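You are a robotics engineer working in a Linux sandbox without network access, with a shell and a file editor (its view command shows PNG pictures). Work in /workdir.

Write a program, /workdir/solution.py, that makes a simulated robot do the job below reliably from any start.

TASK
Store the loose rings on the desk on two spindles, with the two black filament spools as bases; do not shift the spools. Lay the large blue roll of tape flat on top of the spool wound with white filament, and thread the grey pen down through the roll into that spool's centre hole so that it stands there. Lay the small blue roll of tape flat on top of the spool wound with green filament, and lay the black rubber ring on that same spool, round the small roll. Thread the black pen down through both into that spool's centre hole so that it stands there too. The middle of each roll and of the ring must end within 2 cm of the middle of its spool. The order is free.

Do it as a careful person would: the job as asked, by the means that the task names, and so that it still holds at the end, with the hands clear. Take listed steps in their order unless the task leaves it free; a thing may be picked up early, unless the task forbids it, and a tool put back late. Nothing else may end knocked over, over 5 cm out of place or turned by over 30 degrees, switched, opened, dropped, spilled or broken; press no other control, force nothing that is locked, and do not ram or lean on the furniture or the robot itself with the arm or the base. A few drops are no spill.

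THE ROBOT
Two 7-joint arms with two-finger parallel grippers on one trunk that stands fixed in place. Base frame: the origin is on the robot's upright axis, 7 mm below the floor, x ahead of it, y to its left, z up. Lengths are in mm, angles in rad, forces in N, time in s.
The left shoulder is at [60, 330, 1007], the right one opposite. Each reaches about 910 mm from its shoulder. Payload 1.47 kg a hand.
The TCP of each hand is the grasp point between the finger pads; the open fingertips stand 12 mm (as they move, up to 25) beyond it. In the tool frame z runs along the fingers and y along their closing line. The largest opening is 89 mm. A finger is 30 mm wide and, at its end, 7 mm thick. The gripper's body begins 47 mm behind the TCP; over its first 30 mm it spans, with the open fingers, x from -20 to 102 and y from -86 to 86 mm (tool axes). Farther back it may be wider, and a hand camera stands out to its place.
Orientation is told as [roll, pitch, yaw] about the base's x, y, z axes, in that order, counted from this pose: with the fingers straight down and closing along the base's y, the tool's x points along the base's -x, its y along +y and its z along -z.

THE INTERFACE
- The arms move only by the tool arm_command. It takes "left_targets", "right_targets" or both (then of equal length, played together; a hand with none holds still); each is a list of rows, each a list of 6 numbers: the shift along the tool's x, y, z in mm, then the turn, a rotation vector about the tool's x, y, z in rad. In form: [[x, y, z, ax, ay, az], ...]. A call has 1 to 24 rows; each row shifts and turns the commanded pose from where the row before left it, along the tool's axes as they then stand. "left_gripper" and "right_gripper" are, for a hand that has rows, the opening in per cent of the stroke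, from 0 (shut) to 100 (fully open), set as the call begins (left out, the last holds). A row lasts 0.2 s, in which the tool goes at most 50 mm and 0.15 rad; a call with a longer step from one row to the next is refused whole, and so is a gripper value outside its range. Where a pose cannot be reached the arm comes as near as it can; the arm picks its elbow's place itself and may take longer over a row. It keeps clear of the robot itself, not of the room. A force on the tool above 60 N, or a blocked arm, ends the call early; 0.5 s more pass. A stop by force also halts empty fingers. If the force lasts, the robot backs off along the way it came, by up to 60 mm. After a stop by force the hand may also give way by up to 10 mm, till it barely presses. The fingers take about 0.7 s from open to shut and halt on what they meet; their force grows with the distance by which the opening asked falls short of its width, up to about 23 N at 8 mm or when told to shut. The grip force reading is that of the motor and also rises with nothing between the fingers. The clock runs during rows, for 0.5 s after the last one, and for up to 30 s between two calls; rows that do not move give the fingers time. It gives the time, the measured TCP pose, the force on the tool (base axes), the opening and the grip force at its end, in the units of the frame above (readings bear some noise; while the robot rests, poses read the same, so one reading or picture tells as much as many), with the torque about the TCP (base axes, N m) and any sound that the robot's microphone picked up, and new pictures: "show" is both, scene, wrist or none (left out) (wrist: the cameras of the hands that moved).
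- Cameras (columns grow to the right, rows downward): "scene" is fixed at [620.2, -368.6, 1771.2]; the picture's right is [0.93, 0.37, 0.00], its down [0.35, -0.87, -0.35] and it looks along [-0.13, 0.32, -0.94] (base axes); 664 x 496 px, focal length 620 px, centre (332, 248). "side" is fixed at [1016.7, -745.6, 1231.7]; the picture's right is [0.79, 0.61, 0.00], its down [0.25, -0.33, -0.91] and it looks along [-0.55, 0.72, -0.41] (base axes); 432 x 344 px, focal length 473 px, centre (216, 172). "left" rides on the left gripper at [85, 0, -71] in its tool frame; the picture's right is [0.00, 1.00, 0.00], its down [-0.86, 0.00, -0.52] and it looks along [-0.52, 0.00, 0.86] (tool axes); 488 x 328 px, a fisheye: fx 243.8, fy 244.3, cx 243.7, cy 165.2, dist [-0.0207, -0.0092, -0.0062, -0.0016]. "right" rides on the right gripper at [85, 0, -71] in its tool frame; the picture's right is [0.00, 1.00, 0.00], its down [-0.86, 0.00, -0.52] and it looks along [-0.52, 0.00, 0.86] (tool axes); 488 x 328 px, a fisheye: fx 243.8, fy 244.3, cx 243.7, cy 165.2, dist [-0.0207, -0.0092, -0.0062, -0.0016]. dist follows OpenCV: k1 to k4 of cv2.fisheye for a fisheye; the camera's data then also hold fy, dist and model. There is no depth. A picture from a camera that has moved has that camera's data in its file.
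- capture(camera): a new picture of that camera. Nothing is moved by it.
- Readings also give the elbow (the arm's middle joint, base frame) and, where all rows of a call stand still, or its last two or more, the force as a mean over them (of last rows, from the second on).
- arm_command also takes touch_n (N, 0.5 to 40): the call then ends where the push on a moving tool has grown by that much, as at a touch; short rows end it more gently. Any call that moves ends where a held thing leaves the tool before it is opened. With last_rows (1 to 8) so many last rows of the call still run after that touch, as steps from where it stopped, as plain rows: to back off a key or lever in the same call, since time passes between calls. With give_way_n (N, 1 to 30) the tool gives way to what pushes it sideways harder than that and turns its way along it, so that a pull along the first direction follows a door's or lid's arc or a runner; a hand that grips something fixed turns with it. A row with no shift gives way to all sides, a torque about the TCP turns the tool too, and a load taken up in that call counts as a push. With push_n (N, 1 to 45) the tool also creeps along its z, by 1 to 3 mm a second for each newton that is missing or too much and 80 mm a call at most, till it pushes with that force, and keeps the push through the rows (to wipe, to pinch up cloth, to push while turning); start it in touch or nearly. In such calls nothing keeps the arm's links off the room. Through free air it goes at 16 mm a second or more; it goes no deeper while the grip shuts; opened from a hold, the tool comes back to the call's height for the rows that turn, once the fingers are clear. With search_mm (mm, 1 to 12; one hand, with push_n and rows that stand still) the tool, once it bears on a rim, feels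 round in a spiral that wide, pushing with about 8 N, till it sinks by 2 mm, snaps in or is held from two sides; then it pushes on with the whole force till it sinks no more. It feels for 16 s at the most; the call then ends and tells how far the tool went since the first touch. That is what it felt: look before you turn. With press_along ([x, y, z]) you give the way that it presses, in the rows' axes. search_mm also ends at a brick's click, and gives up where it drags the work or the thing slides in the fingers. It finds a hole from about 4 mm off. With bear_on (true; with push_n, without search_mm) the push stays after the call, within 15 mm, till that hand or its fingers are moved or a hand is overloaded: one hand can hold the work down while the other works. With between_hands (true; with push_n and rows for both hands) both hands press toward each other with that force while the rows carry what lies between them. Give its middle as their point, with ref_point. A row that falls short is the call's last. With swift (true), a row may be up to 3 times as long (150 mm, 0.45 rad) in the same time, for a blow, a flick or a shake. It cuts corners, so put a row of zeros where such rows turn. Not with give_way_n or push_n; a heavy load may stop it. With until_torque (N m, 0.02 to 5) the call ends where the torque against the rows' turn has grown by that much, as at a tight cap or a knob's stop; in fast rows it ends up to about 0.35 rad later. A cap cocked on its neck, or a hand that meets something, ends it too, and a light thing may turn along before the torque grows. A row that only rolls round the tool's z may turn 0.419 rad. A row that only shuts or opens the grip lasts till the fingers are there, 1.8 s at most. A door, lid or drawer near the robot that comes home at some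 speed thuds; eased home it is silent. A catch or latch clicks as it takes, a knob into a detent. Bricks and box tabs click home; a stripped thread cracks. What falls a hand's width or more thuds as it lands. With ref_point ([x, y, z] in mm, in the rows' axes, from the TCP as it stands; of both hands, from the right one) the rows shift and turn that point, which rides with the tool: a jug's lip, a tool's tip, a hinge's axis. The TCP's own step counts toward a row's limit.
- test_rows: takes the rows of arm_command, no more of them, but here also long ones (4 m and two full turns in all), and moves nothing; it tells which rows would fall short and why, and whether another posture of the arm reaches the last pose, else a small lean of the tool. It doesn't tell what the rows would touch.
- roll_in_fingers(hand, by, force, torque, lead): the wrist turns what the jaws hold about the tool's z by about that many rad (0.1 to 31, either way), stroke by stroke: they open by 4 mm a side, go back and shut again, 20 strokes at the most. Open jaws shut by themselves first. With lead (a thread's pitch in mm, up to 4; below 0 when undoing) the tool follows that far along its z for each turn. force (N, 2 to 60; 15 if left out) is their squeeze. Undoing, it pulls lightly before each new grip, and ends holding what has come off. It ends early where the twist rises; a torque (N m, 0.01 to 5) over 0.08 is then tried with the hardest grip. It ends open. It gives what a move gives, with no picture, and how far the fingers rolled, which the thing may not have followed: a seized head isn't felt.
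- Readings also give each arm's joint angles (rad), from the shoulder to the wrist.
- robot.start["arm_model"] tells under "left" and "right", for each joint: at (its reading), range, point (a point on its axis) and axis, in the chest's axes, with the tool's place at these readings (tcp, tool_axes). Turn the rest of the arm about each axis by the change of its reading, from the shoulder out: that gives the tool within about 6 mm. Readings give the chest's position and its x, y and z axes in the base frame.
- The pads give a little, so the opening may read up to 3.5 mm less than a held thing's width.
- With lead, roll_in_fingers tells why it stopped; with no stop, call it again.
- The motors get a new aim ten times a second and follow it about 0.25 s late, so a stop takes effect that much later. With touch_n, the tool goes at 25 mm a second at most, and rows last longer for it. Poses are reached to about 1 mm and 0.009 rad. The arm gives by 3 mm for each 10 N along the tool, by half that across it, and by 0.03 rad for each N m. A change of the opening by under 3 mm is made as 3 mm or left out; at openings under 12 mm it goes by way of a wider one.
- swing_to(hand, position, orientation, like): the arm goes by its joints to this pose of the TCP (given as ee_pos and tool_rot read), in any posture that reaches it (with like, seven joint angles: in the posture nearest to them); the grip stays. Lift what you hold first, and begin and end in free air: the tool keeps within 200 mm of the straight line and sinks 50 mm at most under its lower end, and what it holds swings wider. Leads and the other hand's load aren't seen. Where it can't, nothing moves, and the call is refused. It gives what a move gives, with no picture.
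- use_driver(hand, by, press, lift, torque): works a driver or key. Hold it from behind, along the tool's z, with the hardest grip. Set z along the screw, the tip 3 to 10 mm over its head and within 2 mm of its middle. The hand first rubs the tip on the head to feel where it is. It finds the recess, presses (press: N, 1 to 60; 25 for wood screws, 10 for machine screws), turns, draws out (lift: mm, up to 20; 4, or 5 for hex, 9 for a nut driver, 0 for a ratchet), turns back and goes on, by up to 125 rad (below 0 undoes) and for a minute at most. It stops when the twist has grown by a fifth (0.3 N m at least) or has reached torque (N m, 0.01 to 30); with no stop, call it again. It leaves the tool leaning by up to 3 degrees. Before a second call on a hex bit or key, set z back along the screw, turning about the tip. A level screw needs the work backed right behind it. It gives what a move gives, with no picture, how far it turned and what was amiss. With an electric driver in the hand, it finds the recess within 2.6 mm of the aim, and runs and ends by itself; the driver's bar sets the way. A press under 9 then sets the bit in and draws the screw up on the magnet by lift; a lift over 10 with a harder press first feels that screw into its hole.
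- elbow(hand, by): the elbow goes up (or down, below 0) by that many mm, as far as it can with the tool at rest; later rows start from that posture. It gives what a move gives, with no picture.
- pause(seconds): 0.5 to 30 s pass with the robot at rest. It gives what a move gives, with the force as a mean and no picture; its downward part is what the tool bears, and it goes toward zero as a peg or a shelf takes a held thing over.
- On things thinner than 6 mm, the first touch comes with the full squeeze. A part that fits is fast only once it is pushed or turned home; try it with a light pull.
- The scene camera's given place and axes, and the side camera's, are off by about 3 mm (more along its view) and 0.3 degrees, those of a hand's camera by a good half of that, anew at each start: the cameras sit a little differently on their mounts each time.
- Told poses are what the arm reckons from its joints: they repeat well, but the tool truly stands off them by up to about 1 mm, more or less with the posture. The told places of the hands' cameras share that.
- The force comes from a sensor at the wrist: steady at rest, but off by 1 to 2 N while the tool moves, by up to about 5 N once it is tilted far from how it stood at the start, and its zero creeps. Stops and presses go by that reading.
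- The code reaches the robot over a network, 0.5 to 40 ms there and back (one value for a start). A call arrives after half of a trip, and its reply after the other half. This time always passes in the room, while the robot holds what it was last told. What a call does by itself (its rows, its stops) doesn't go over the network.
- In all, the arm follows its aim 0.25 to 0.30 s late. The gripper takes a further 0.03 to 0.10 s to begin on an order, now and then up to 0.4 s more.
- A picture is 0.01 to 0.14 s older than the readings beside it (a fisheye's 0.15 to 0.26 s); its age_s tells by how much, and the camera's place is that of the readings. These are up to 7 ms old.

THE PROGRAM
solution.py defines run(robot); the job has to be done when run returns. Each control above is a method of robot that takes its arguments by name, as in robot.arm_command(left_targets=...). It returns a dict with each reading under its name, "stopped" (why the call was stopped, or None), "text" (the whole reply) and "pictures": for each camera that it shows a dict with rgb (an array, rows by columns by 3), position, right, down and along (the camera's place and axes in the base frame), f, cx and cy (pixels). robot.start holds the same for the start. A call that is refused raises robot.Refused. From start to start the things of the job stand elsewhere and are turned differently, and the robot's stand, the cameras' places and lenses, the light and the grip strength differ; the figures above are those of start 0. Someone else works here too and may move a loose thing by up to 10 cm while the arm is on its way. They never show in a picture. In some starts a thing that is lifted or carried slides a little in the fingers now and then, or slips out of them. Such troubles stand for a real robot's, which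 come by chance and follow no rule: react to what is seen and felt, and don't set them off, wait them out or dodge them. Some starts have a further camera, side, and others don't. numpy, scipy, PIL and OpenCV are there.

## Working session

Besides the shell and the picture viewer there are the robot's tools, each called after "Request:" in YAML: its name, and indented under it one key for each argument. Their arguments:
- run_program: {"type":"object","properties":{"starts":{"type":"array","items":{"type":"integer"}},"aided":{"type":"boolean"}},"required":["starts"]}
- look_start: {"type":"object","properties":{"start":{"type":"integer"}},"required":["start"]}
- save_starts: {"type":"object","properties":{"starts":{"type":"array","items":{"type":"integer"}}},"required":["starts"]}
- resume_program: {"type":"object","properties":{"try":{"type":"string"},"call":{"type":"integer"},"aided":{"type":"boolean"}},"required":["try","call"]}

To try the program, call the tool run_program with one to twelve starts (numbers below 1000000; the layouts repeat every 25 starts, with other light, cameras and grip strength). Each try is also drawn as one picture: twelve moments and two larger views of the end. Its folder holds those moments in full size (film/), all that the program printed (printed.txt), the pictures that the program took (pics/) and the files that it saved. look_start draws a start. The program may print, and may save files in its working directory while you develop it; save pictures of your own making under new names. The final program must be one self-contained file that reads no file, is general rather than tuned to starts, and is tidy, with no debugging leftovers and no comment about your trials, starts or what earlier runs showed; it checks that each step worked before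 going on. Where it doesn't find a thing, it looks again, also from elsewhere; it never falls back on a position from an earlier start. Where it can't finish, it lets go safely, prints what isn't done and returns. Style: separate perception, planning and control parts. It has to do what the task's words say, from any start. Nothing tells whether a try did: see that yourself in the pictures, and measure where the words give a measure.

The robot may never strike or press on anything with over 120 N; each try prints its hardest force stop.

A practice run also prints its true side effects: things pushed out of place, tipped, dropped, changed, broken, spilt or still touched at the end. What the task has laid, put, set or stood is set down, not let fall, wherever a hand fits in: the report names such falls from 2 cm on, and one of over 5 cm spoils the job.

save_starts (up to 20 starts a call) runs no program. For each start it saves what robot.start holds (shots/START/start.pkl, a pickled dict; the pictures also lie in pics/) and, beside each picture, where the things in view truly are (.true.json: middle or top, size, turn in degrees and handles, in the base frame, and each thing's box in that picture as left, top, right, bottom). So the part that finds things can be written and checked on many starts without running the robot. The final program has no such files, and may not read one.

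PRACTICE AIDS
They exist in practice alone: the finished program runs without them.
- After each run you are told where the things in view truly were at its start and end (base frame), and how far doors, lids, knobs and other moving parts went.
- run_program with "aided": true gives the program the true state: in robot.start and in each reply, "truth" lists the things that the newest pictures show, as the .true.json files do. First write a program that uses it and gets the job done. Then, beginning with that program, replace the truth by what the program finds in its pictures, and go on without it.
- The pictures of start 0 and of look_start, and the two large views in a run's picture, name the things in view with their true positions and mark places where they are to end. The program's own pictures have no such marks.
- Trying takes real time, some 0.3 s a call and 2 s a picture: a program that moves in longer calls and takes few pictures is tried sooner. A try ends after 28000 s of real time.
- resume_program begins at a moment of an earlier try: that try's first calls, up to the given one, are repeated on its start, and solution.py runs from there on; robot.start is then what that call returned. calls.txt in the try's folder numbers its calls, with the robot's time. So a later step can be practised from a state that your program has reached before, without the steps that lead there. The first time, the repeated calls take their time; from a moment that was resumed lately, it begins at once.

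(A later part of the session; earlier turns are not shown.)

```bash
cd /workdir && cat src/1_perception.py
```

```text
# ======================================================================================
# Perception
# ======================================================================================

# Tones are mixes of log red, green and blue: lightness, warmth and greenness.
TONE_MIX = np.array([[1 / 3, 1 / 3, 1 / 3], [1.0, 0.0, -1.0], [-0.5, 1.0, -0.5]], np.float32)
FISHEYE_FIELD = 1.0
CORE_THICKNESS = 3.0
MAP_CELL = 2.0


def ramp(values, low, high):
    return np.clip((values - low) / (high - low), 0.0, 1.0)


def sample(image, pixels):
    """The image's values at pixels (N x 2 or M x N x 2), zero outside it."""
    grid = pixels.reshape(-1, *pixels.shape[-2:]).astype(np.float32)
    return cv2.remap(image, grid, None, cv2.INTER_LINEAR).reshape(pixels.shape[:-1] + image.shape[2:])


class View:
    """A picture and its camera. A hand camera's view leaves out what its own hand covers."""

    def __init__(self, picture, tool_pose=None, opening=None):
        self.eye = np.array(picture["position"], float)
        self.axes = np.array([picture["right"], picture["down"], picture["along"]], float)
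        self.focal = np.array([picture["f"], picture.get("fy", picture["f"])])
        self.middle = np.array([picture["cx"], picture["cy"]])
        self.distortion = [*picture["dist"][::-1], 1.0] if picture.get("model") == "fisheye" else None
        rgb = picture["rgb"].astype(np.float32)
        self.tones = np.log(cv2.GaussianBlur(rgb, (0, 0), 0.8) + 6.0) @ TONE_MIX.T
        self.usable = self._usable_part(rgb.shape[:2], tool_pose, opening)
        self.coarse_edges, self.fine_edges = (self._edge_tensor(rgb, blur) for blur in (1.8, 0.9))

    def _usable_part(self, size, tool_pose, opening):
        usable = np.pad(np.ones(np.subtract(size, 4), np.float32), 2)
        if self.distortion:
            offsets = (np.moveaxis(np.indices(size)[::-1], 0, -1) - self.middle) / self.focal
            usable[np.linalg.norm(offsets, axis=-1) > np.polyval(self.distortion, FISHEYE_FIELD)] = 0.0
        if tool_pose is not None:
            centres, radii, is_finger = hand_balls(round(opening))
            for side in (-1, 1):
                own = (side * centres[:, 1] >= 0) & (centres[:, 2] > CAMERA_PLACE[2] + 5.0)
                for part in (own & is_finger, own & (centres[:, 2] < 0.0)):
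                    rim = centres[part, None] + radii[part, None, None] * spokes(UP, 8)
                    pixels = self.project(apply(tool_pose, rim.reshape(-1, 3)))
                    cv2.fillConvexPoly(usable, cv2.convexHull(pixels.round().astype(np.int32)), 0.0)
            usable = cv2.erode(usable, np.ones((11, 11)))
        return usable

    def _edge_tensor(self, rgb, blur):
        """Products of the colours' slopes (xx, xy, yy), in units of the picture's grain."""
        down, right = np.gradient(np.log(cv2.GaussianBlur(rgb, (0, 0), blur) + 40.0), axis=(0, 1))
        slopes = [slope @ (TONE_MIX.T * np.float32([1.0, 0.9, 0.6])) for slope in (right, down)]
        tensor = np.stack([(slopes[i] * slopes[j]).sum(-1) for i, j in ((0, 0), (0, 1), (1, 1))], -1)
        grain = np.median((tensor[..., 0] + tensor[..., 2])[self.usable > 0])
        return tensor / np.float32(max(grain, (0.005 / blur) ** 2))

    def project(self, points):
        local = (points - self.eye) @ self.axes.T
        if self.distortion:
            radius = np.maximum(np.hypot(local[..., 0], local[..., 1]), 1e-6)
            angle = np.minimum(np.arctan2(radius, local[..., 2]), 1.3)
            scale = angle * np.polyval(self.distortion, angle ** 2) / radius
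        else:
            scale = 1 / np.maximum(local[..., 2], 1.0)
        return local[..., :2] * scale[..., None] * self.focal + self.middle

    def shows(self, points, things=()):
        """Which points are in the picture and not hidden behind one of the things."""
        shown = sample(self.usable, self.project(points)) > 0.99
        if things:
            rays = points + np.geomspace(2.0, 170.0, 30)[:, None, None] * unit(self.eye - points)
            for thing in things:
                shown &= thing.distance(rays).min(0) > -0.6
        return shown

    def tones_at(self, points):
        return sample(self.tones, self.project(points))

    def edge_support(self, points, normals, coarse=False):
        """From 0 to 1, how clearly edges run through the points, square to the normals in the picture."""
        xx, xy, yy = np.moveaxis(sample(self.coarse_edges if coarse else self.fine_edges, self.project(points)), -1, 0)
        x, y = normals.T
        crosswise = np.maximum(xx * x * x + 2 * xy * x * y + yy * y * y, 0.0)
        strength = np.maximum(np.sqrt(crosswise) - np.sqrt(np.maximum(xx + yy - crosswise, 0.0)), 0.0)
        return strength / (strength + 5.0)


def find_desk(view, height):
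    """The desk is warmer and lighter than its surroundings, along two long edges and its free end."""
    ahead, leftward = np.meshgrid(np.arange(-200.0, 1400.0, 3.0), np.arange(-1100.0, 1100.0, 3.0), indexing="ij")
    points = np.dstack([ahead, leftward, np.full(ahead.shape, height)])
    woodiness = ndimage.gaussian_filter(view.tones_at(points) @ [0.3, 1.05, -0.7], 1.0)
    slopes = np.dstack(np.gradient(woodiness))
    steepness = np.linalg.norm(slopes, axis=-1)
    chosen = (steepness > 0.012) & ndimage.binary_erosion(view.shows(points), iterations=4)
    places, inward = points[chosen][:, :2], slopes[chosen] / (steepness[chosen, None] + 0.015)
    offsets = np.arange(-1800.0, 1800.0, 2.0)

    def votes(normal, sign=1.0, among=True):
        weights = np.clip(sign * inward @ normal, 0.0, 1.0) ** 4 * among
        counts = np.bincount(((places @ normal - offsets[0]) / 2.0 + 0.5).astype(int), weights, len(offsets))
        return np.sqrt(ndimage.gaussian_filter1d(counts, 1.2))

    def frame(heading):
        along = np.array([np.cos(heading), np.sin(heading)])
        forward = np.array([along[1], -along[0]])
        front_votes = np.roll(ndimage.maximum_filter1d(votes(forward, -1.0), 15), -int(DESK_DEPTH / 2.0))
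        sides = votes(forward) * front_votes
        back = offsets[sides.argmax()]
        inset = DESK_DEPTH / 2 - np.abs(places @ forward - back - DESK_DEPTH / 2)
        ends = votes(along, among=inset > 0)
        end = offsets[ends.argmax()]
        edge_run = (places @ along - end)[(np.abs(inset) < 12) & (np.abs(inward @ forward) > 0.6)]
        stops_there = (np.abs(edge_run - 150) < 150).sum() / ((np.abs(edge_run) < 300).sum() + 1)
        desk = Desk(np.r_[along * end + forward * back, height], np.array([[*along, 0.0], [*forward, 0.0], UP]))
        return sides.max() * ends.max() * stops_there, desk

    rough = max(np.radians(np.arange(0.0, 360.0, 0.8)), key=lambda heading: frame(heading)[0])
    return max(map(frame, rough + np.radians(np.arange(-0.8, 0.9, 0.2))), key=lambda found: found[0])[1]


def outline(thing, eye):
    """Points on a thing's edges as they appear from the eye, and the edges' directions there."""
    shape = thing.shape
    if thing.name in PENS:
        side = unit(np.cross(thing.axis, eye - thing.centre))
        towards = np.cross(side, thing.axis)
        points = [np.linspace(thing.foot, thing.top, 36) + sign * shape.outer * side for sign in (-1, 1)]
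        for end in (thing.foot, thing.top):
            bulge = -np.sign((eye - end) @ (end - thing.centre)) * 0.8 * shape.outer * towards
            points.append(end + bulge + np.linspace(-2.0, 2.0, 6)[:, None] * side)
        return np.concatenate(points), np.repeat([thing.axis, side], [72, 12], axis=0)
    outward = spokes(thing.axis, 48)
    tangents = np.cross(thing.axis, outward)
    if shape.rounding:
        core = thing.centre + outward * (shape.inner + shape.outer) / 2
        circles = [core + sign * shape.rounding * unit(np.cross(tangents, eye - core)) for sign in (-1, 1)]
    else:
        bore = shape.inner + CORE_THICKNESS * (thing.name in ROLLS)
        circles = [thing.top + shape.outer * outward, thing.foot + shape.outer * outward, thing.top + bore * outward]
    return np.concatenate(circles), np.tile(tangents, (len(circles), 1))


def face(thing, eye):
    """Points well within a thing's outline, on the surface that is turned to the eye."""
    shape = thing.shape
    if thing.name in PENS:
        side = unit(np.cross(thing.axis, eye - thing.centre))
        return np.linspace(thing.foot, thing.top, 38)[1:-1] + shape.outer * np.cross(side, thing.axis)
    circle = spokes(thing.axis, 36) * (shape.inner + shape.outer + CORE_THICKNESS * (thing.name in ROLLS)) / 2
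    if shape.rounding:
        return thing.centre + circle + shape.rounding * unit(eye - thing.centre - circle)
    return thing.top + circle


@dataclass(frozen=True)
class Sighting:
    """A thing as a picture shows it: the shares of it that are in view, that have edges, that have its colour."""
    thing: Thing
    motion: np.ndarray
    in_view: float
    edges: float
    colour: float

    @property
    def quality(self):
        return self.edges * self.colour * min(1.0, self.in_view / 0.5)


class Sight:
    """Finds and measures things in one view, telling their colours by the desk's."""

    def __init__(self, view, desk):
        self.view, self.desk = view, desk
        spots = desk.to_base(list(product(np.arange(20, WORK_AREA_LENGTH, 12), np.arange(20, DESK_DEPTH - 20, 12), [0])))
        wood = view.tones_at(spots)[view.shows(spots)]
        if len(wood) < 10:
            raise Setback("the desk is not in view")
        light, warmth, _ = np.moveaxis(view.tones - np.median(wood[wood[:, 1] >= np.median(wood[:, 1])], 0), -1, 0)
        self.blue = ramp(-warmth, 0.6, 0.85)
        self.red = ramp(warmth, 0.15, 0.35)
        self.drab = np.maximum(ramp(-warmth, 0.15, 0.33), ramp(-light, 0.6, 1.0)) * ramp(warmth, -1.15, -0.9)
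        self.unlike_wood = -warmth - 0.35 * light

    def _colour_map(self, name):
        return self.blue if name in ROLLS else self.red if name == TOY else self.drab

    def _marks(self, things, hiding):
        """What shows of the things: edge points, their normals in the picture, and points on each face."""
        view, hiding = self.view, [*things, *hiding]
        points, directions = map(np.concatenate, zip(*(outline(thing, view.eye) for thing in things)))
        shown = view.shows(points, hiding)
        runs = unit(view.project(points + directions) - view.project(points))
        faces = [face(thing, view.eye) for thing in things]
        return points[shown], runs[shown] @ [[0, 1], [-1, 0]], [spots[view.shows(spots, hiding)] for spots in faces]

    def _colour_match(self, things, faces, motions):
        matches = [sample(self._colour_map(thing.name), self.view.project(apply(motions, spots)))
                   for thing, spots in zip(things, faces) if len(spots)]
        return np.concatenate(matches, -1).mean(-1) if matches else 0.0

    def fit(self, things, shift, twist=(0.0, 0.0, 0.0), frame=None, hiding=()):
        """Moves the things as one until their outlines lie on the picture's edges.

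        Shift and twist say how far off they may be along and about the frame's axes. The search
        draws motions at random, each round from the spread of the best ones of the round before.
        """
        frame = make_pose(np.eye(3), things[0].centre) if frame is None else frame
        leeway, random = np.r_[shift, twist], np.random.default_rng(0)

        def motion(steps):
            steps = steps * leeway
            return frame @ make_pose(Rotation.from_rotvec(steps[..., 3:]).as_matrix(), steps[..., :3]) @ np.linalg.inv(frame)

        mean, trials = np.zeros(6), random.standard_normal((900, 6)) * (leeway > 0)
        for stage in range(12):
            current = motion(mean)
            moved = [thing.moved(current) for thing in things]
            points, normals, faces = self._marks(moved, hiding)
            if len(points) < 12:
                return Sighting(moved[0], current, 0.0, 0.0, 0.0)
            changes = motion(trials) @ np.linalg.inv(current)
            scores = (self.view.edge_support(apply(changes, points), normals, coarse=stage < 3).mean(-1)
                      + 0.25 * self._colour_match(moved, faces, changes) - 0.003 * (trials ** 2).sum(1))
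            best = trials[np.argsort(-scores)[:20]]
            mean = best.mean(0)
            trials = np.r_[best, mean + 0.3 * random.standard_normal((200, 20)) @ (best - mean)]
        support = self.view.edge_support(points, normals)
        return Sighting(moved[0], current, len(points) / 84, ramp(support, 0.15, 0.35).mean(),
                        self._colour_match(moved, faces, np.eye(4)))

    def _plan_view(self, image, height):
        """The points of a level grid over the work area, the image there, and where that is known."""
        along, forward = np.meshgrid(np.arange(-90.0, WORK_AREA_LENGTH + 190.0, MAP_CELL),
                                     np.arange(-90.0, DESK_DEPTH + 90.0, MAP_CELL), indexing="ij")
        points = self.desk.to_base(np.dstack([along, forward, np.full(along.shape, height)]))
        return points, sample(image, self.view.project(points)), self.view.shows(points)

    def _peaks(self, scores, points, count):
        """The grid cells over the work area that score highest, each apart from the others."""
        in_area = (self.desk.inset(points) > -15.0) & (self.desk.from_base(points)[..., 0] < WORK_AREA_LENGTH + 100.0)
        scores, cells = scores * in_area, []
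        while len(cells) < count and scores.max() > 0.25:
            cells.append(np.unravel_index(scores.argmax(), scores.shape))
            scores[np.linalg.norm(points - points[cells[-1]], axis=-1) < 16.0] = 0.0
        return cells

    def round_guesses(self, name, lift=0.0, count=4):
        """Places where a round thing may lie flat, at a height over the desk."""
        shape = SHAPES[name]
        widest = shape.length / 2 if name in (RING, TOY) else shape.length
        points, colour, known = self._plan_view(self._colour_map(name), lift + widest)
        steps = np.arange(-40, 41) * MAP_CELL
        radius = np.hypot(*np.meshgrid(steps, steps))
        bore = 0.0 if name in SPOOLS else shape.inner
        body = (radius >= bore) & (radius <= shape.outer)
        margin = ~body & (radius >= bore - 10.0) & (radius <= shape.outer + 10.0)
        scores = cv2.filter2D(np.where(known, colour, 0.3).astype(np.float32), -1, body / body.sum() - 0.8 * margin / margin.sum())
        return [Thing(name, points[cell] + UP * (shape.length / 2 - widest), UP) for cell in self._peaks(scores, points, count)]

    def pen_guesses(self, name, lift=0.0, count=6):
        """Places where a pen may lie level, at a height over the desk: stripes with wood on both sides."""
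        points, image, known = self._plan_view(self.unlike_wood, lift + PEN_SHAPE.outer)
        known = ndimage.binary_erosion(known, iterations=4)
        doubt = np.where(known & (self.desk.inset(points) > 8.0), 0.0, 0.25).astype(np.float32)
        cells = np.moveaxis(np.indices(image.shape)[::-1], 0, -1)
        offsets = np.moveaxis(np.indices((73, 73)) - 36, 0, -1) * MAP_CELL
        headings, scores = np.radians(np.arange(0, 180, 3)), []
        for heading in headings:
            along, side = np.array([[np.cos(heading), np.sin(heading)], [-np.sin(heading), np.cos(heading)]])
            flanks = np.maximum(*(sample(image, cells + sign * side[::-1] * 9.0 / MAP_CELL) for sign in (-1, 1)))
            line = ramp(-np.abs(offsets @ side), -2.5, 0.0) * (np.abs(offsets @ along) < PEN_SHAPE.length / 2)
            scores.append(cv2.filter2D(np.maximum(ramp(image - flanks, 0.04, 0.28) * known, doubt), -1, line / line.sum()))
        best = headings[np.argmax(scores, 0)]
        return [Thing(name, points[cell], np.array([np.cos(best[cell]), np.sin(best[cell]), 0.0]) @ self.desk.axes)
                for cell in self._peaks(np.max(scores, 0) - 0.1, points, count)]

    def lightness(self, pen):
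        """How light a pen is against what lies beside it."""
        spots = face(pen, self.view.eye)
        side = 11.0 * unit(np.cross(pen.axis, self.view.eye - pen.centre))
        beside = np.maximum(self.view.tones_at(spots + side), self.view.tones_at(spots - side))
        return float(np.median((self.view.tones_at(spots) - beside)[self.view.shows(spots), 0]))

    def greenness(self, spool):
        """How much greener than its flange a spool's winding is, on the side that faces the camera."""
        outward = spokes(UP, 120)
        outward = outward[outward @ unit((self.view.eye - spool.centre) * [1, 1, 0]) > 0.75]
        spots = np.concatenate([spool.foot + 54.0 * outward + UP * height for height in range(6, 26, 2)])
        flange = self.view.tones_at(face(spool, self.view.eye))
        return float(np.percentile(self.view.tones_at(spots)[:, 2], 70) - np.median(flange[:, 2]))
```

```bash
cd /workdir && cat src/2_planning.py
```

```text
# ======================================================================================
# Planning
# ======================================================================================

JOINT_MARGIN = 0.08
LEAST_ELBOW_BEND = 0.62
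LEAST_WRIST_BEND = 0.3
TRAVEL_MARGIN = 25.0
CARRY_MARGIN = 12.0
WORK_MARGIN = 2.5
APPROACH_HEIGHT = 35.0
LOOK_DISTANCE = 85.0


@dataclass(frozen=True)
class Grip:
    """Openings on a thing, before it and after it, and the fingertips' height over its underside."""
    width: float
    before: tuple
    after: float
    floor_gap: float


PEN_GRIP = Grip(9.2, (28.0, 18.0), 26.0, 0.7)
GRIPS = {RING: Grip(20.0, (42.0, 27.0), 28.0, 1.5), LARGE_ROLL: Grip(18.0, (42.0, 30.0), 32.0, 5.0),
         SMALL_ROLL: Grip(62.0, (84.0, 70.0), 69.0, 6.0), GREY_PEN: PEN_GRIP, BLACK_PEN: PEN_GRIP}


class Kinematics:
    """The geometry of one arm; every method takes a stack of postures or poses."""

    def __init__(self, model, chest):
        self.at = np.array(model["at"])
        self.points = np.array(model["point"]) + chest
        self.axes = unit(np.array(model["axis"]))
        tool_axes = Rotation.from_matrix(np.array(model["tool_axes"]).T).as_matrix()
        self.tool = make_pose(tool_axes, np.array(model["tcp"]) + chest)
        self.low, self.high = (np.array(model["range"]) + [JOINT_MARGIN, -JOINT_MARGIN]).T
        self.low[3], self.low[5] = LEAST_ELBOW_BEND, LEAST_WRIST_BEND
        self.shoulder = self.points[0]

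    def forward(self, joints):
        """The tool's poses, and a point on each joint's axis and that axis."""
        rotation, offset = np.tile(np.eye(3), (len(joints), 1, 1)), np.zeros((len(joints), 3))
        points, axes = [], []
        for point, axis, angle in zip(self.points, self.axes, (joints - self.at).T):
            points.append(rotation @ point + offset)
            axes.append(rotation @ axis)
            rotation = rotation @ turn(axis, angle)
            offset = points[-1] - rotation @ point
        return make_pose(rotation, offset) @ self.tool, np.stack(points, 1), np.stack(axes, 1)

    def pose(self, posture):
        return self.forward(posture[None])[0][0]

    def _step(self, joints, goals, damping, locked=()):
        """The least joint motion towards the goals, and how far off these are (m and rad)."""
        poses, points, axes = self.forward(joints)
        spin = goals[:, :3, :3] @ np.swapaxes(poses[:, :3, :3], 1, 2)
        error = np.c_[(goals[:, :3, 3] - poses[:, :3, 3]) / 1000, Rotation.from_matrix(spin).as_rotvec()]
        effect = np.concatenate([np.cross(axes, poses[:, None, :3, 3] - points) / 1000, axes], 2)
        effect[:, list(locked)] = 0.0
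        normal = np.swapaxes(effect, 1, 2) @ effect + damping * np.eye(6)
        return (effect @ np.linalg.solve(normal, error[..., None]))[..., 0], np.linalg.norm(error, axis=1)

    def slack(self, joints):
        """How far postures are from the nearest joint limit."""
        return np.minimum(joints - self.low, self.high - joints).min(-1)

    def solve(self, goals, swivel=0.0):
        """Elbow-up postures for the poses, and which of them are usable."""
        reach = goals[:, :3, 3] - 250.0 * goals[:, :3, 2] - self.shoulder
        joints = np.tile([0.0, 0.3, swivel, 1.7, 0.0, 1.15, 0.0], (len(goals), 1))
        joints[:, 0] = np.arctan2(reach[:, 1], reach[:, 0]) * np.sign(self.axes[0, 2])
        poses, _, axes = self.forward(joints)
        have, want = poses[:, :3, 1], goals[:, :3, 1]
        joints[:, 6] = np.arctan2((np.cross(have, want) * axes[:, 6]).sum(1), (have * want).sum(1))
        for damping in np.geomspace(1e-2, 1e-6, 18):
            step, error = self._step(joints, goals, damping, locked=[2])
            joints += step / np.maximum(1.0, np.abs(step).max(1, keepdims=True) / 0.4)
        joints = (joints + np.pi) % (2 * np.pi) - np.pi
        return joints, (error < 5e-4) & (self.slack(joints) > 0)

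    def follow(self, posture, waypoints):
        """The postures that the arm takes on straight lines through the poses; None if it cannot."""
        track, start = [posture], self.pose(posture)
        least_slack = min(0.0, self.slack(posture)) - 0.02
        for waypoint in waypoints:
            for goal in straight_line(start, waypoint, 14.0, 0.08):
                joints = track[-1][None]
                for _ in range(2):
                    step, error = self._step(joints, goal[None], 1e-6)
                    joints = joints + step
                jump = np.abs(joints[0] - track[-1]).max()
                if error[0] > 0.02 or jump > 0.3 or self.slack(joints[0]) < least_slack:
                    return None
                track.append(joints[0])
            start = waypoint
        return np.array(track)

    def balls(self, joints):
        """The tool's poses, and centres and radii of balls that enclose the links."""
        poses, points, _ = self.forward(joints)
        shoulder, elbow, wrist = points[:, 1], points[:, 3], points[:, 5]
        centres = np.concatenate([np.linspace(shoulder, elbow, 4, axis=1),
                                  np.linspace(elbow, wrist, 6, axis=1)[:, 1:]], 1)
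        return poses, centres, np.full(centres.shape[1], 85.0)


def pinch_pose(point, closing, down, lean, depth, width):
    """The pose whose pads meet at a point, the fingertips reaching depth below it.

    The hand leans about its closing line; a lean above zero raises the camera's side.
    """
    ahead, slant = np.cross(closing, down), max(abs(lean), 1e-6)
    rotation = np.c_[ahead, closing, down] @ turn((0.0, 1.0, 0.0), lean)
    behind = depth * np.tan(slant)
    before = min(depth / np.tan(slant), FINGER_WIDTH / np.cos(slant) - behind)
    side = 1.0 if lean >= 0 else -1.0
    corner = point + down * depth - side * ahead * (before - behind) / 2
    return make_pose(rotation, corner - rotation @ [-side * FINGER_WIDTH / 2, 0.0, fingertip_reach(width)])


def way_out(pose, rise=APPROACH_HEIGHT):
    """The poses just over a work pose and farther back, from where the hand camera sees the work."""
    above = shifted(pose, UP * rise)
    return above, shifted(above, -LOOK_DISTANCE * pose[..., :3, 2])


@dataclass(frozen=True, eq=False)
class Grasp:
    """A way to take a thing; hand and posture (at the look pose) are filled in by the planner."""
    thing: Thing
    pose: np.ndarray
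    opening: float
    cost: float
    hand: str = None
    posture: np.ndarray = None

    @property
    def held(self):
        """The thing in the tool frame."""
        return self.thing.moved(np.linalg.inv(self.pose))


def ring_grasps(thing):
    """Grasps by the wall, or right across a thing that fits between the fingers."""
    shape, grip = thing.shape, GRIPS[thing.name]
    radius = 0.0 if 2 * shape.outer < FULL_OPENING else (shape.inner + shape.outer) / 2
    depth = shape.length / 2 - grip.floor_gap
    leans = np.radians([0, 10, -10, 20, -20, 28, 35, 42])
    for spoke, side, lean in product(spokes(thing.axis, 24), (1, -1) if radius else (1,), leans):
        pose = pinch_pose(thing.centre + radius * spoke, side * spoke, -thing.axis, lean, depth, grip.width)
        for rank, opening in enumerate(grip.before):
            yield Grasp(thing, pose, opening, 3.0 * abs(lean) + 1.5 * rank)


def pen_grasps(pen, leans, offsets):
    """Grasps at offsets from the middle towards either end, with the hand leaning over that end."""
    depth = pen.shape.outer - PEN_GRIP.floor_gap
    for sign, (lean_rank, lean), (offset_rank, offset) in product((1, -1), enumerate(leans), enumerate(offsets)):
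        axis = sign * pen.axis
        down = -unit(UP - axis * axis[2])
        pose = pinch_pose(pen.centre + offset * axis, np.cross(axis, down), down, lean, depth, PEN_GRIP.width)
        for rank, opening in enumerate(PEN_GRIP.before):
            yield Grasp(replace(pen, axis=axis), pose, opening, 0.4 * lean_rank + 0.4 * offset_rank + 1.5 * rank)


def set_down_poses(held, goal):
    """The tool poses that bring a held thing to its goal, turned every way about the vertical."""
    if goal.tilt > 1.0:
        level = FINGERS_DOWN
    else:
        level = Rotation.align_vectors([UP], [FINGERS_DOWN @ held.axis])[0].as_matrix() @ FINGERS_DOWN
    rotations = turn(UP, np.radians(np.arange(0, 360, 10))) @ level
    return make_pose(rotations, goal.centre - rotations @ held.centre)


def crowding(clearance):
    """The cost of passing close to something."""
    return 4.0 * np.clip(1 - clearance / 22.0, 0.0, None) ** 2


class Planner:
    """Chooses grasps, set-down poses and ways that are in reach and clear of everything known."""

    def __init__(self, world, arms):
        self.world, self.arms = world, arms

    def gaps(self, centres, radii, ignore=(), may_touch_desk=False):
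        """For each set of balls, its distance from each obstacle."""
        local = self.world.desk.from_base(centres)
        distances = [np.where(may_touch_desk, np.inf, local[..., 2])]
        distances += [thing.distance(centres) for thing in self.world.others(*ignore)]
        for low, high in KEEP_OUT.values():
            outside = np.maximum(np.subtract(low, local), np.subtract(local, high))
            distances.append(np.maximum(np.maximum(outside[..., 0], outside[..., 1]), outside[..., 2]))
        return np.stack([(distance - radii).min(-1) for distance in distances], -1)

    def hand_clearance(self, poses, opening, ignore):
        """The hand's clearance at work, where the fingers are meant to come down to the desk."""
        centres, radii, is_finger = hand_balls(opening)
        return self.gaps(apply(poses, centres), radii, ignore, is_finger).min(-1)

    def _body(self, hand, track, opening):
        poses, centres, radii = self.arms[hand].kinematics.balls(track)
        hand_centres, hand_radii, _ = hand_balls(round(opening))
        return np.concatenate([centres, apply(poses, hand_centres)], 1), np.r_[radii, hand_radii]

    def track_gaps(self, hand, track, opening, ignore=(), mind_other=True):
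        """For each posture, the whole arm's distance from each obstacle and from the other arm."""
        centres, radii = self._body(hand, track, opening)
        gaps = self.gaps(centres, radii, ignore)
        if not mind_other:
            return gaps
        other = self.arms[other_hand(hand)]
        other_centres, other_radii = self._body(other.hand, other.posture[None], other.opening)
        between = [(cdist(own, other_centres[0]) - other_radii - radii[:, None]).min() for own in centres]
        return np.c_[gaps, between]

    @staticmethod
    def keeps_clear(gaps, margin):
        """Whether a way keeps the margin, or at least the distance that its two ends have."""
        return bool((gaps >= np.minimum(margin, np.minimum(gaps[0], gaps[-1]) - 1.5)).all())

    def route(self, hand, goal, opening):
        """Postures through which the empty arm can swing to a posture."""
        arm = self.arms[hand]
        start = arm.posture

        def drawn_in(posture, share):
            folded = self.folded(hand, np.array([posture[0]]), posture[6])[0]
            return posture + share * (folded - posture)

        detours = [[], [drawn_in((start + goal) / 2, 0.4)], [drawn_in(start, 0.5)], [drawn_in(goal, 0.5)]]
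        detours += [[drawn_in(start, share), drawn_in(goal, share)] for share in (0.5, 1.0)]
        ahead = [self.folded(hand, np.zeros(1), posture[6])[0] for posture in (start, goal)]
        detours += [ahead, [drawn_in(start, 1.0), *ahead, drawn_in(goal, 1.0)]]
        for margin, detour in product((TRAVEL_MARGIN, CARRY_MARGIN), detours):
            stops = [start, *detour, goal]
            legs = [np.linspace(a, b, 3 + int(np.abs((b - a) * [4, 4, 3, 3, 2, 2, 1]).max() / 0.15))
                    for a, b in zip(stops, stops[1:])]
            if self.keeps_clear(self.track_gaps(hand, np.concatenate(legs), opening), margin):
                return stops[1:]
        raise Setback(f"the {hand} arm has no clear way")

    def folded(self, hand, headings, roll):
        """Postures with the hand drawn in, high and pointing down, at these angles of the first joint."""
        kinematics = self.arms[hand].kinematics
        pose = make_pose(turn(UP, np.pi) @ FINGERS_DOWN, kinematics.shoulder + [265.0, 0.0, 70.0])
        postures = np.tile(kinematics.solve(pose[None])[0], (len(headings), 1))
        postures[:, 0], postures[:, 6] = headings, roll
        return postures

    def parking(self, hand, eye):
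        """A folded posture that is off the work area and out of a camera's sight of it."""
        headings = np.linspace(-1.7, 0.3, 21)
        postures = self.folded(hand, headings, self.arms[hand].posture[6])
        centres, radii = self._body(hand, postures, FULL_OPENING)
        area = self.world.desk.to_base(list(product(np.linspace(0, WORK_AREA_LENGTH, 6),
                                                    np.linspace(0, DESK_DEPTH, 6), [0.0])))
        sight = np.concatenate([*np.linspace(area, eye, 12), area + UP * 350.0])
        aside = np.array([(cdist(body, sight).min(1) - radii).min() for body in centres])
        room = self.gaps(centres, radii).min(1)
        return postures[np.argmax(np.minimum(aside, 130.0) + 3 * np.minimum(room, 70.0) - 20 * np.abs(headings))]

    def viewpoints(self, point, hands, slant, distance):
        """Pairs of hand and posture, the nearest first, whose camera looks at a point at a slant."""
        options = []
        for hand in hands:
            arm = self.arms[hand]
            rotations = (turn(UP, np.radians(np.arange(0, 360, 15))) @ FINGERS_DOWN
                         @ turn((0.0, 1.0, 0.0), CAMERA_FREE_SIGHT - slant))
            sight = np.array([-np.sin(CAMERA_FREE_SIGHT), 0.0, np.cos(CAMERA_FREE_SIGHT)])
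            postures, usable = arm.kinematics.solve(
                make_pose(rotations, point - rotations @ (CAMERA_PLACE + distance * sight)))
            if usable.any():
                postures = postures[usable]
                room = self.track_gaps(hand, postures, FULL_OPENING, mind_other=False).min(1)
                options += [(np.abs(posture - arm.posture).sum(), hand, posture)
                            for posture in postures[room > TRAVEL_MARGIN]]
        return [option[1:] for option in sorted(options, key=lambda option: option[0])]

    def grasp(self, grasps, goal, hands=HANDS, effort=0.08):
        """The best of the grasps from which the same hand can bring the thing to the goal, or None."""
        grasps = list(grasps)
        name = grasps[0].thing.name
        poses = np.array([grasp.pose for grasp in grasps])
        options = []
        for hand, swivel in product(hands, (0.0, 0.5, -0.5) if name in PENS else (0.0,)):
            arm = self.arms[hand]
            at_work, work_usable = arm.kinematics.solve(poses, swivel)
            at_look, look_usable = arm.kinematics.solve(way_out(poses)[1], swivel)
            strain = 4.0 * np.clip(0.35 - arm.kinematics.slack(at_work), 0.0, None) + abs(swivel)
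            strain += effort * np.abs(at_look - arm.posture).sum(1)
            options += [replace(grasps[i], hand=hand, posture=at_look[i], cost=grasps[i].cost + strain[i])
                        for i in np.flatnonzero(work_usable & look_usable)]
        best = None
        for option in sorted(options, key=lambda grasp: grasp.cost):
            bound = best.cost if best else np.inf
            if option.cost >= bound:
                break
            cost = option.cost + self._approach_cost(option)
            if cost >= bound:
                continue
            cost += min((extra for extra, _ in self._set_downs(option.hand, option.held, goal, option.posture)),
                        default=np.inf)
            if cost < bound and self._works_out(option, goal):
                best = replace(option, cost=cost)
        return best

    def _approach_cost(self, grasp):
        above, look = way_out(grasp.pose)
        ignore = [grasp.thing.name] + [spool.name for spool in self.world.others()
                                       if spool.name in SPOOLS and rests_on(grasp.thing, spool)]
        poses = np.concatenate([straight_line(look, above, 30.0, 1.0), straight_line(above, grasp.pose, 12.0, 1.0)])
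        clearance = self.hand_clearance(poses, grasp.opening, ignore).min()
        return crowding(clearance) if clearance > WORK_MARGIN else np.inf

    def _works_out(self, grasp, goal):
        track = self.arms[grasp.hand].kinematics.follow(grasp.posture, [way_out(grasp.pose)[0], grasp.pose])
        return (track is not None and self._links_clear(grasp.hand, track)
                and self.carry(grasp.hand, track[-1], grasp.held, goal) is not None)

    def _links_clear(self, hand, track):
        return self.gaps(*self.arms[hand].kinematics.balls(track)[1:]).min() > 0.0

    def _set_downs(self, hand, held, goal, posture):
        """Pairs of cost and tool pose for setting a held thing down, the best first."""
        kinematics = self.arms[hand].kinematics
        poses = set_down_poses(held, goal)
        postures, usable = kinematics.solve(poses)
        if not usable.any():
            return []
        poses, postures = poses[usable], postures[usable]
        clearance = self.hand_clearance(poses, GRIPS[held.name].after, (held.name, BASE_OF[held.name]))
        costs = (crowding(clearance) - crowding(clearance.max()) + 0.15 * np.abs(postures - posture).sum(1)
                 + 4.0 * np.clip(0.35 - kinematics.slack(postures), 0.0, None))
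        return [(costs[i], poses[i]) for i in np.argsort(costs) if clearance[i] > WORK_MARGIN]

    def hover_height(self, goal):
        """How far over its goal a thing is clear of what is stacked there."""
        tops = [thing.top[2] for thing in self.world.others(goal.name, *PENS)
                if np.linalg.norm((thing.centre - goal.centre)[:2]) < SPOOL_SHAPE.outer]
        return max([goal.foot[2], *tops]) - goal.foot[2] + CARRY_MARGIN + 8.0

    def carry(self, hand, posture, held, goal):
        """Poses that take a held thing to just over its goal, as low as is clear; or None."""
        kinematics = self.arms[hand].kinematics
        start, (centres, radii) = kinematics.pose(posture), held.balls()
        for _, final in self._set_downs(hand, held, goal, posture)[:8]:
            hover = shifted(final, UP * self.hover_height(goal))
            level = max(hover[2, 3] - start[2, 3], 0.0)
            ways = [[shifted(start, UP * share * level), hover] for share in (0.3, 0.6, 1.0)]
            ways += [[shifted(start, UP * (level + extra)), shifted(hover, UP * extra), hover]
                     for extra in (30.0, 110.0)]
            for way in ways:
                track = kinematics.follow(posture, way)
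                if track is None:
                    break
                gaps = np.c_[self.track_gaps(hand, track, GRIPS[held.name].width, [held.name], mind_other=False),
                             self.gaps(apply(kinematics.forward(track)[0], centres), radii, [held.name])]
                if self.keeps_clear(gaps, CARRY_MARGIN):
                    ending = kinematics.follow(track[-1], [final, *way_out(final)])
                    if ending is not None and self._links_clear(hand, ending):
                        return way
                    break
        return None


def other_hand(hand):
    return HANDS[1 - HANDS.index(hand)]


def rests_on(thing, spool):
    return (np.linalg.norm((thing.centre - spool.centre)[:2]) < spool.shape.outer
            and thing.centre[2] > spool.top[2])
```

```bash
cd /workdir && cat src/3_control.py dev/stubjob.py dev/rec.py
```

```text
# ======================================================================================
# Control
# ======================================================================================

ROWS_PER_CALL = 24
STILL_ROW = [0.0] * 6


class Arm:
    """Moves one arm and keeps its latest readings and its commanded pose."""

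    def __init__(self, robot, hand):
        self.robot, self.hand = robot, hand
        self.kinematics = Kinematics(robot.start["arm_model"][hand], np.array(robot.start["chest position"]))
        self._read(robot.start)
        self.aim = self.pose
        self.held = None

    def _read(self, reply):
        rotation = Rotation.from_euler("xyz", reply[f"{self.hand}_tool_rot"]).as_matrix() @ FINGERS_DOWN
        self.pose = make_pose(rotation, reply[f"{self.hand}_ee_pos"])
        self.posture = np.array(reply[f"{self.hand}_joint angles"])
        self.opening = reply[f"{self.hand}_width"]
        return reply["stopped"]

    def _command(self, rows, **options):
        return self._read(self.robot.arm_command(**{f"{self.hand}_targets": rows}, **options))

    def _play(self, poses, **options):
        """Sends the tool through poses, a row each. Tells why it stopped early, if it did."""
        for first in range(0, len(poses), ROWS_PER_CALL):
            part = [self.aim, *poses[first:first + ROWS_PER_CALL]]
            stopped = self._command([np.concatenate(pose_step(a, b)).tolist() for a, b in zip(part, part[1:])],
                                    **options)
            self.aim = part[-1]
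            if stopped:
                passed = np.concatenate([part[:1], *(straight_line(a, b, 0.2, 0.002) for a, b in zip(part, part[1:]))])
                nearest = passed[np.linalg.norm(passed[:, :3, 3] - self.pose[:3, 3], axis=1).argmin()]
                self.aim = self.pose if "measured one" in stopped else nearest
                return stopped
            shift, spin = pose_step(self.pose, self.aim)
            if np.linalg.norm(shift) > 6.0 or np.linalg.norm(spin) > 0.05:
                self.aim = self.pose
                return "it fell short"
        return None

    def glide(self, *waypoints, stride=45.0, twist=0.14):
        """Moves on straight lines through free air."""
        poses = np.concatenate([straight_line(a, b, stride, twist, eased=True)
                                for a, b in zip((self.aim, *waypoints), waypoints)])
        stopped = self._play(poses)
        if stopped:
            raise Setback(f"the {self.hand} arm did not get through: {stopped}")

    def feel(self, goal, stride, force):
        """Moves towards a pose until it meets something. Tells whether it did."""
        return self._play(straight_line(self.aim, goal, stride, 0.03), touch_n=force) is not None

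    def swing(self, posture, splits=2):
        """Moves by the joints; a swing that is refused as too wide is made in halves."""
        pose = self.kinematics.pose(posture)
        orientation = Rotation.from_matrix(pose[:3, :3] @ FINGERS_DOWN).as_euler("xyz")
        try:
            stopped = self._read(self.robot.swing_to(hand=self.hand, position=pose[:3, 3].tolist(),
                                                     orientation=orientation.tolist(), like=posture.tolist()))
        except self.robot.Refused as refusal:
            if not splits:
                raise Setback(f"the {self.hand} arm cannot swing there: {refusal}") from refusal
            self.swing((self.posture + posture) / 2, splits - 1)
            self.swing(posture, splits - 1)
            return
        self.aim = self.pose if stopped else pose
        if stopped:
            raise Setback(f"the {self.hand} arm did not get through: {stopped}")

    def set_opening(self, opening):
        """Opens or shuts the fingers and waits until they rest."""
        for _ in range(3):
            before = self.opening
            self._command([STILL_ROW] * 2, **{f"{self.hand}_gripper": min(100.0, 100 * opening / FULL_OPENING)})
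            if abs(self.opening - opening) < 1.5 or abs(self.opening - before) < 0.5:
                return

CAMERA_PLACE=np.array([85.,0,-71]); CAMERA_FREE_SIGHT=0.35
def truth_things(r):
    t=r['truth']; return [x for x in t if 'size' in x]
def run(robot):
    import pickle,time
    T=truth_things(robot.start)
    D=pickle.load(open('/workdir/dev/desk.pkl','rb'))
    import os; s=int(os.getcwd().split('start')[-1])%25
    O,u,v,z=D[s]; z=[t for t in T if t['name']=='pen'][0]['foot_top_z'][0]
    world=World(Desk(np.r_[O,z],np.array([[*u,0],[*v,0],[0,0,1.]])))
    def mk(name,t):
        a=np.radians(t['yaw']); c=np.array(t['centre'],float)
        if name in PENS and abs(c[2]-z-4.6)<1.5: c[2]=z+4.6
        return Thing(name,c,np.array([np.cos(a),np.sin(a),0]) if name in PENS else UP)
    kind={RING:'ball stand',SMALL_ROLL:'insulating tape',LARGE_ROLL:'masking tape',GREY_PEN:'pen',BLACK_PEN:'pen',WHITE_SPOOL:'filament spool',GREEN_SPOOL:'filament spool'}
    def upd(r):
        T=truth_things(r)
        for n,k in kind.items():
            c=[t for t in T if t['name']==k]
            if n in PENS+SPOOLS:
                if len(c)==2: world.note(mk(n,c[n in(BLACK_PEN,GREEN_SPOOL)]))
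            elif c: world.note(mk(n,c[0]))
    upd(robot.start); world.note(Thing(TOY,world.desk.to_base([267,98,27]),UP))
    arms={h:Arm(robot,h) for h in HANDS}; P=Planner(world,arms); eye=robot.start['pictures']['scene']['position']
    parked=set()
    def travel(h,q):
        for x in P.route(h,q,arms[h].opening): arms[h].swing(x)
    def park(h):
        if h not in parked: travel(h,P.parking(h,eye)); parked.add(h)
    def cap(c,tag):
        robot.tag=tag; upd(robot.capture(camera=c))
    for h in HANDS: park(h)
    cap('scene','survey')
    for sp in SPOOLS:
        h,q=P.viewpoints(world.things[sp].top,[x for x in HANDS if x not in parked] or HANDS,0.7,260)[0]
        park(other_hand(h)); parked.discard(h); travel(h,q); cap(h,'spool:'+sp)
    for name in BASE_OF:
      for attempt in range(3):
       try:
        t0=time.time()
        def plan(hands=HANDS,effort=.08):
            th=world.things[name]
            gs=pen_grasps(th,np.radians([45,38,52,30,22,15]),(42,30,52)) if name in PENS else ring_grasps(th)
            return P.grasp(gs,world.goal(name),hands,effort)
        g=plan()
        if g is None: print(name,'NO PLAN'); break
        h=g.hand; arm=arms[h]; grip=GRIPS[name]
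        print(name,h,'cost %.2f lean %.0f open %.0f plan %.1fs'%(g.cost,np.degrees(np.arcsin(g.pose[2,0])),g.opening,time.time()-t0))
        park(other_hand(h)); parked.discard(h); travel(h,g.posture); arm.set_opening(g.opening); cap(h,'look:'+name)
        if np.linalg.norm(world.things[name].centre-g.thing.centre)>3: print('moved'); continue
        above,look=way_out(g.pose); arm.glide(above)
        if arm.feel(shifted(g.pose,UP*4),5,4): print('early touch'); arm.glide(above,look); cap(h,'look:'+name); continue
        if grip.floor_gap<3:
            hit=arm.feel(shifted(g.pose,-UP*6),1,2); zz=lowest_fingertip(arm.pose,g.opening)[2]; print(' touch',hit,round(zz-z,1))
            arm.glide(shifted(g.pose,UP*(zz-z if hit else 0)))
        else: arm.glide(g.pose)
        arm.set_opening(0); w=arm.opening; held=g.thing.moved(np.linalg.inv(arm.pose)); cap(h,'gripped:'+name)
        if w<grip.width-8: print('empty',w); arm.set_opening(g.opening); arm.glide(above,look); cap(h,'look:'+name); continue
        goal=world.goal(name); way=P.carry(h,arm.posture,held,goal)
        arm.glide(way[0],stride=25); cap(h,'lifted:'+name); arm.glide(*way[1:],stride=30,twist=.12); cap(h,'hover:'+name)
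        if name in PENS and 'side' in robot.start['pictures']: cap('side','hover:'+name)
        print(' w',w,arm.opening,'held err',(world.things[name].centre-held.moved(arm.pose).centre).round(1))
        final=shifted(way[-1],-UP*P.hover_height(goal))
        hit=arm.feel(shifted(final,UP*5),3,3) or arm.feel(shifted(final,-UP*6),1,2.5)
        print(' set',hit,(arm.pose[:3,3]-final[:3,3]).round(1))
        arm.set_opening(grip.after); arm.glide(*way_out(arm.aim),stride=25); cap(h,'placed:'+name)
        print(' result',(world.things[name].centre-goal.centre).round(1)); 
        if name in PENS: world.note(goal)
        kind.pop(name) if name in PENS else 0
        break
       except Setback as e:
        print(name,'SETBACK',e); cap(h,'lost:'+name); arm.set_opening(50); park(h); cap('scene','lost:'+name)
    for h in HANDS: park(h)
    cap('scene','end')


# ---- development recorder ----
class _Rec:
    def __init__(s,robot):
        s._r=robot; s.start=robot.start; s.Refused=robot.Refused; s.tag=''; s.log=[('start','',{},robot.start)]
    def __getattr__(s,n):
        f=getattr(s._r,n)
        def g(**k):
            import sys
            fr=sys._getframe(1); st=[]
            while fr and len(st)<7: st.append(fr.f_code.co_name); fr=fr.f_back
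            r=f(**k); s.log.append((n,s.tag or '<'.join(st),k,r)); s.tag=''
            return r
        return g
_run=run
def run(robot):
    import pickle
    r=_Rec(robot)
    try: _run(r)
    finally: pickle.dump(r.log,open('log.pkl','wb'))
```

```bash
cd /workdir && cat dev/common.py dev/data.py dev/t_scene.py dev/t_wrist.py dev/fake.py; ls shots | head -30
```

```text
import sys,time; sys.path.insert(0,'/workdir/dev')
from data import *
exec(open('/workdir/src/0_model.py').read()+open('/workdir/src/1_perception.py').read())
D=pickle.load(open('/workdir/dev/desk.pkl','rb'))
def tdesk(s):
    O,u,v,z=D[s%25]; return Desk(np.r_[O,z],np.array([[*u,0],[*v,0],[0,0,1.]]))
def tool(r):
    h=r['cam']; return make_pose(Rotation.from_euler('xyz',r['rd'][h+'_tool_rot']).as_matrix()@FINGERS_DOWN,r['rd'][h+'_ee_pos'])
def mkview(r):
    return View(r['pic'],tool(r),r['rd'][r['cam']+'_width']) if r['cam'] in HANDS else View(r['pic'])
def tthings(r):
    out={}
    for n,t in r['truth'].items():
        a=np.radians(t['yaw']); ax=UP
        if n in PENS and np.diff(t['foot_top_z'])[0]<100: ax=np.array([np.cos(a),np.sin(a),0])
        out[n]=Thing(n,np.array(t['centre'],float),ax)
    return out
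def draw(r,view,things,hid=(),k=1):
    im=gamma(r['pic']['rgb']).copy(); im[view.usable<.5]=im[view.usable<.5]//2+np.uint8([60,0,0]); im=cv2.resize(im,None,fx=k,fy=k,interpolation=cv2.INTER_CUBIC)
    for t in things:
        p=outline(t,view.eye)[0]
        for u in view.project(p[view.shows(p,[*things,*hid])]): cv2.circle(im,tuple(((u+.5)*k-.5).round().astype(int).tolist()),k//2,(0,255,0),-1)
    return im
import pickle,glob,json,numpy as np,cv2,os
KIND={'rubber ring':'ball stand','small roll':'insulating tape','large roll':'masking tape','grey pen':'pen','black pen':'pen','white spool':'filament spool','green spool':'filament spool','red toy':'rubber stress toy'}
def name_truth(T,prev):
    out=dict(prev)
    for n,k in KIND.items():
        c=[t for t in T if t['name']==k]
        if k in('pen','filament spool'):
            if len(c)==2: out[n]=c[n in('black pen','green spool')]
            elif len(c)==1 and n in prev:
                twins=[m for m in KIND if KIND[m]==k and m in prev]
                if min(twins,key=lambda m:np.linalg.norm(np.subtract(prev[m]['centre'],c[0]['centre'])))==n: out[n]=c[0]
        elif c: out[n]=c[0]
    return out
def load(dirs):
    R=[]
    for d in dirs:
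        L=pickle.load(open(d+'/log.pkl','rb')); tr={}; s=int(d.split('start')[-1])
        for i,(n,tag,k,r) in enumerate(L):
            tr=name_truth(r.get('truth',[]),tr)
            if 't' in r: rd={a:b for a,b in r.items() if a not in('pictures','truth','text')}
            if n=='capture': R.append(dict(s=s,i=i,tag=tag,cam=k['camera'],pic=r['pictures'][k['camera']],truth=tr,rd=rd,dir=d))
    return R
def gamma(im,g=.6): return (255*(np.clip(im,0,255)/255.)**g).astype(np.uint8)
def montage(ims,n,f='/tmp/a.png'):
    ims=list(ims)
    while len(ims)%n: ims.append(ims[0]*0)
    m=np.vstack([np.hstack(ims[i:i+n]) for i in range(0,len(ims),n)]); cv2.imwrite(f,m[:,:,::-1] if m.ndim==3 else m)
if __name__=='__main__':
    R=load(sorted(glob.glob('/workdir/runs/00[56]_*'))); pickle.dump(R,open('/workdir/dev/set1.pkl','wb')); print(len(R))
import sys,time; sys.path.insert(0,'/workdir/dev')
from data import *
exec(open('/workdir/src/0_model.py').read()+open('/workdir/src/1_perception.py').read())
R=pickle.load(open('/workdir/dev/set1.pkl','rb')); D=pickle.load(open('/workdir/dev/desk.pkl','rb'))
for r in R:
    if r['tag']!='survey': continue
    O,u,v,z=D[r['s']]; desk=Desk(np.r_[O,740],np.array([[*u,0],[*v,0],[0,0,1.]])); t0=time.time(); S=Sight(View(r['pic']),desk); print('==',r['s'])
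    for n in (WHITE_SPOOL,LARGE_ROLL,SMALL_ROLL,RING,GREY_PEN):
        T=np.array([t['centre'] for m,t in r['truth'].items() if KIND[m]==KIND[n]]); out=[]
        for g in (S.pen_guesses(n) if n in PENS else S.round_guesses(n)):
            f=S.fit([g],(3,3,0),(0,0,.03*(n in PENS))); e=np.linalg.norm((T-f.thing.centre)[:,:2],axis=1).min()
            out.append(f'{e:.0f}:{f.edges:.2f},{f.colour:.2f}' if e<20 else f'[{f.edges:.2f},{f.colour:.2f}]')
        print('  ',n[:5],*out,end='')
    print('  toy',[desk.from_base(g.centre).round()[:2].tolist() for g in S.round_guesses(TOY)],round(time.time()-t0,1))
exec(open('/workdir/dev/common.py').read())
R=pickle.load(open('/workdir/dev/set1.pkl','rb')); rng=np.random.default_rng(0); G={}; bad=[]
for r in R:
    if r['cam'] not in HANDS or not r['tag'].startswith(('spool','look','gripped','placed','hover')): continue
    n=r['tag'].split(':')[1]; T=tthings(r); t=T[n]; v=mkview(r); S=Sight(v,tdesk(r['s'])); oth=[x for m,x in T.items() if m!=n]
    g=replace(t,centre=t.centre+rng.normal(0,[5,5,1]),axis=turn(UP,rng.normal(0,.02))@t.axis)
    f=S.fit([g],(6,6,5 if n in SPOOLS else 1.5),(0,0,.03*(n in PENS)),hiding=oth); e=f.thing.centre-t.centre
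    a=rng.uniform(0,6.3); g=replace(t,centre=t.centre+45*np.array([np.cos(a),np.sin(a),0])); f2=S.fit([g],(6,6,1.5),(0,0,.03*(n in PENS)),hiding=oth)
    G.setdefault(r['tag'],[]).append([np.linalg.norm(e[:2]),e[2],f.in_view,f.edges,f.colour,f2.edges*f2.colour**.5,S.greenness(f.thing) if n in SPOOLS else S.lightness(f.thing) if n in PENS else 0])
    if np.linalg.norm(e[:2])>4.5 or f.edges*f.colour<.65: bad.append(draw(r,v,[f.thing],oth)); print('bad',r['s'],r['tag'],e.round(),round(f.edges,2),round(f.colour,2))
for k,v in G.items():
    v=np.array(v); print(f'{k:22s} exy {v[:,0].mean():.1f}/{v[:,0].max():.1f} ez {v[:,1].mean():.1f}±{v[:,1].std():.1f} view {v[:,2].min():.2f} edges {np.median(v[:,3]):.2f}/{v[:,3].min():.2f} col {v[:,4].min():.2f} neg {v[:,5].max():.2f} x {v[:,6].min():.2f}..{v[:,6].max():.2f}')
if bad: montage(bad[:16],4)
# kinematic stand-in for the robot, to check planning offline
import sys,pickle,json,os,numpy as np
sys.path.insert(0,'/workdir'); sys.path.insert(0,'/workdir/dev')
import solution as S
from scipy.spatial.transform import Rotation
class Fake:
    class Refused(Exception): pass
    def __init__(s,n):
        s.start=pickle.load(open(f'/workdir/shots/{n}/start.pkl','rb'))
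        s.start['truth']=json.load(open(f'/workdir/shots/{n}/pics/000_scene.true.json'))['things']
        s.st=dict(s.start); s.k={h:S.Kinematics(s.start['arm_model'][h],np.array(s.start['chest position'])) for h in S.HANDS}
    def put(s,h,q):
        T=s.k[h].pose(np.array(q)); s.st.update({h+'_joint angles':list(q),h+'_ee_pos':T[:3,3],h+'_tool_rot':Rotation.from_matrix(T[:3,:3]@S.FINGERS_DOWN).as_euler('xyz')}); return dict(s.st)
    def swing_to(s,hand,like,**k): return s.put(hand,like)
    def capture(s,camera): return s.st
    def arm_command(s,**k):
        h='left' if 'left_targets' in k else 'right'; q=np.array(s.st[h+'_joint angles']); T=s.k[h].pose(q); W=[]
        if h+'_gripper' in k: s.st[h+'_width']=k[h+'_gripper']*.89 or 60
        for r in k[h+'_targets']: T=T@S.make_pose(Rotation.from_rotvec(r[3:]).as_matrix(),r[:3]); W.append(T)
        return s.put(h,s.k[h].follow(q,W)[-1])
for n in map(int,sys.argv[1:]):
    os.makedirs(f'/tmp/f/start{n}',exist_ok=True); os.chdir(f'/tmp/f/start{n}'); print('==',n); S._run(Fake(n))
0
1
10
11
12
13
14
2
3
4
5
6
7
8
9
```

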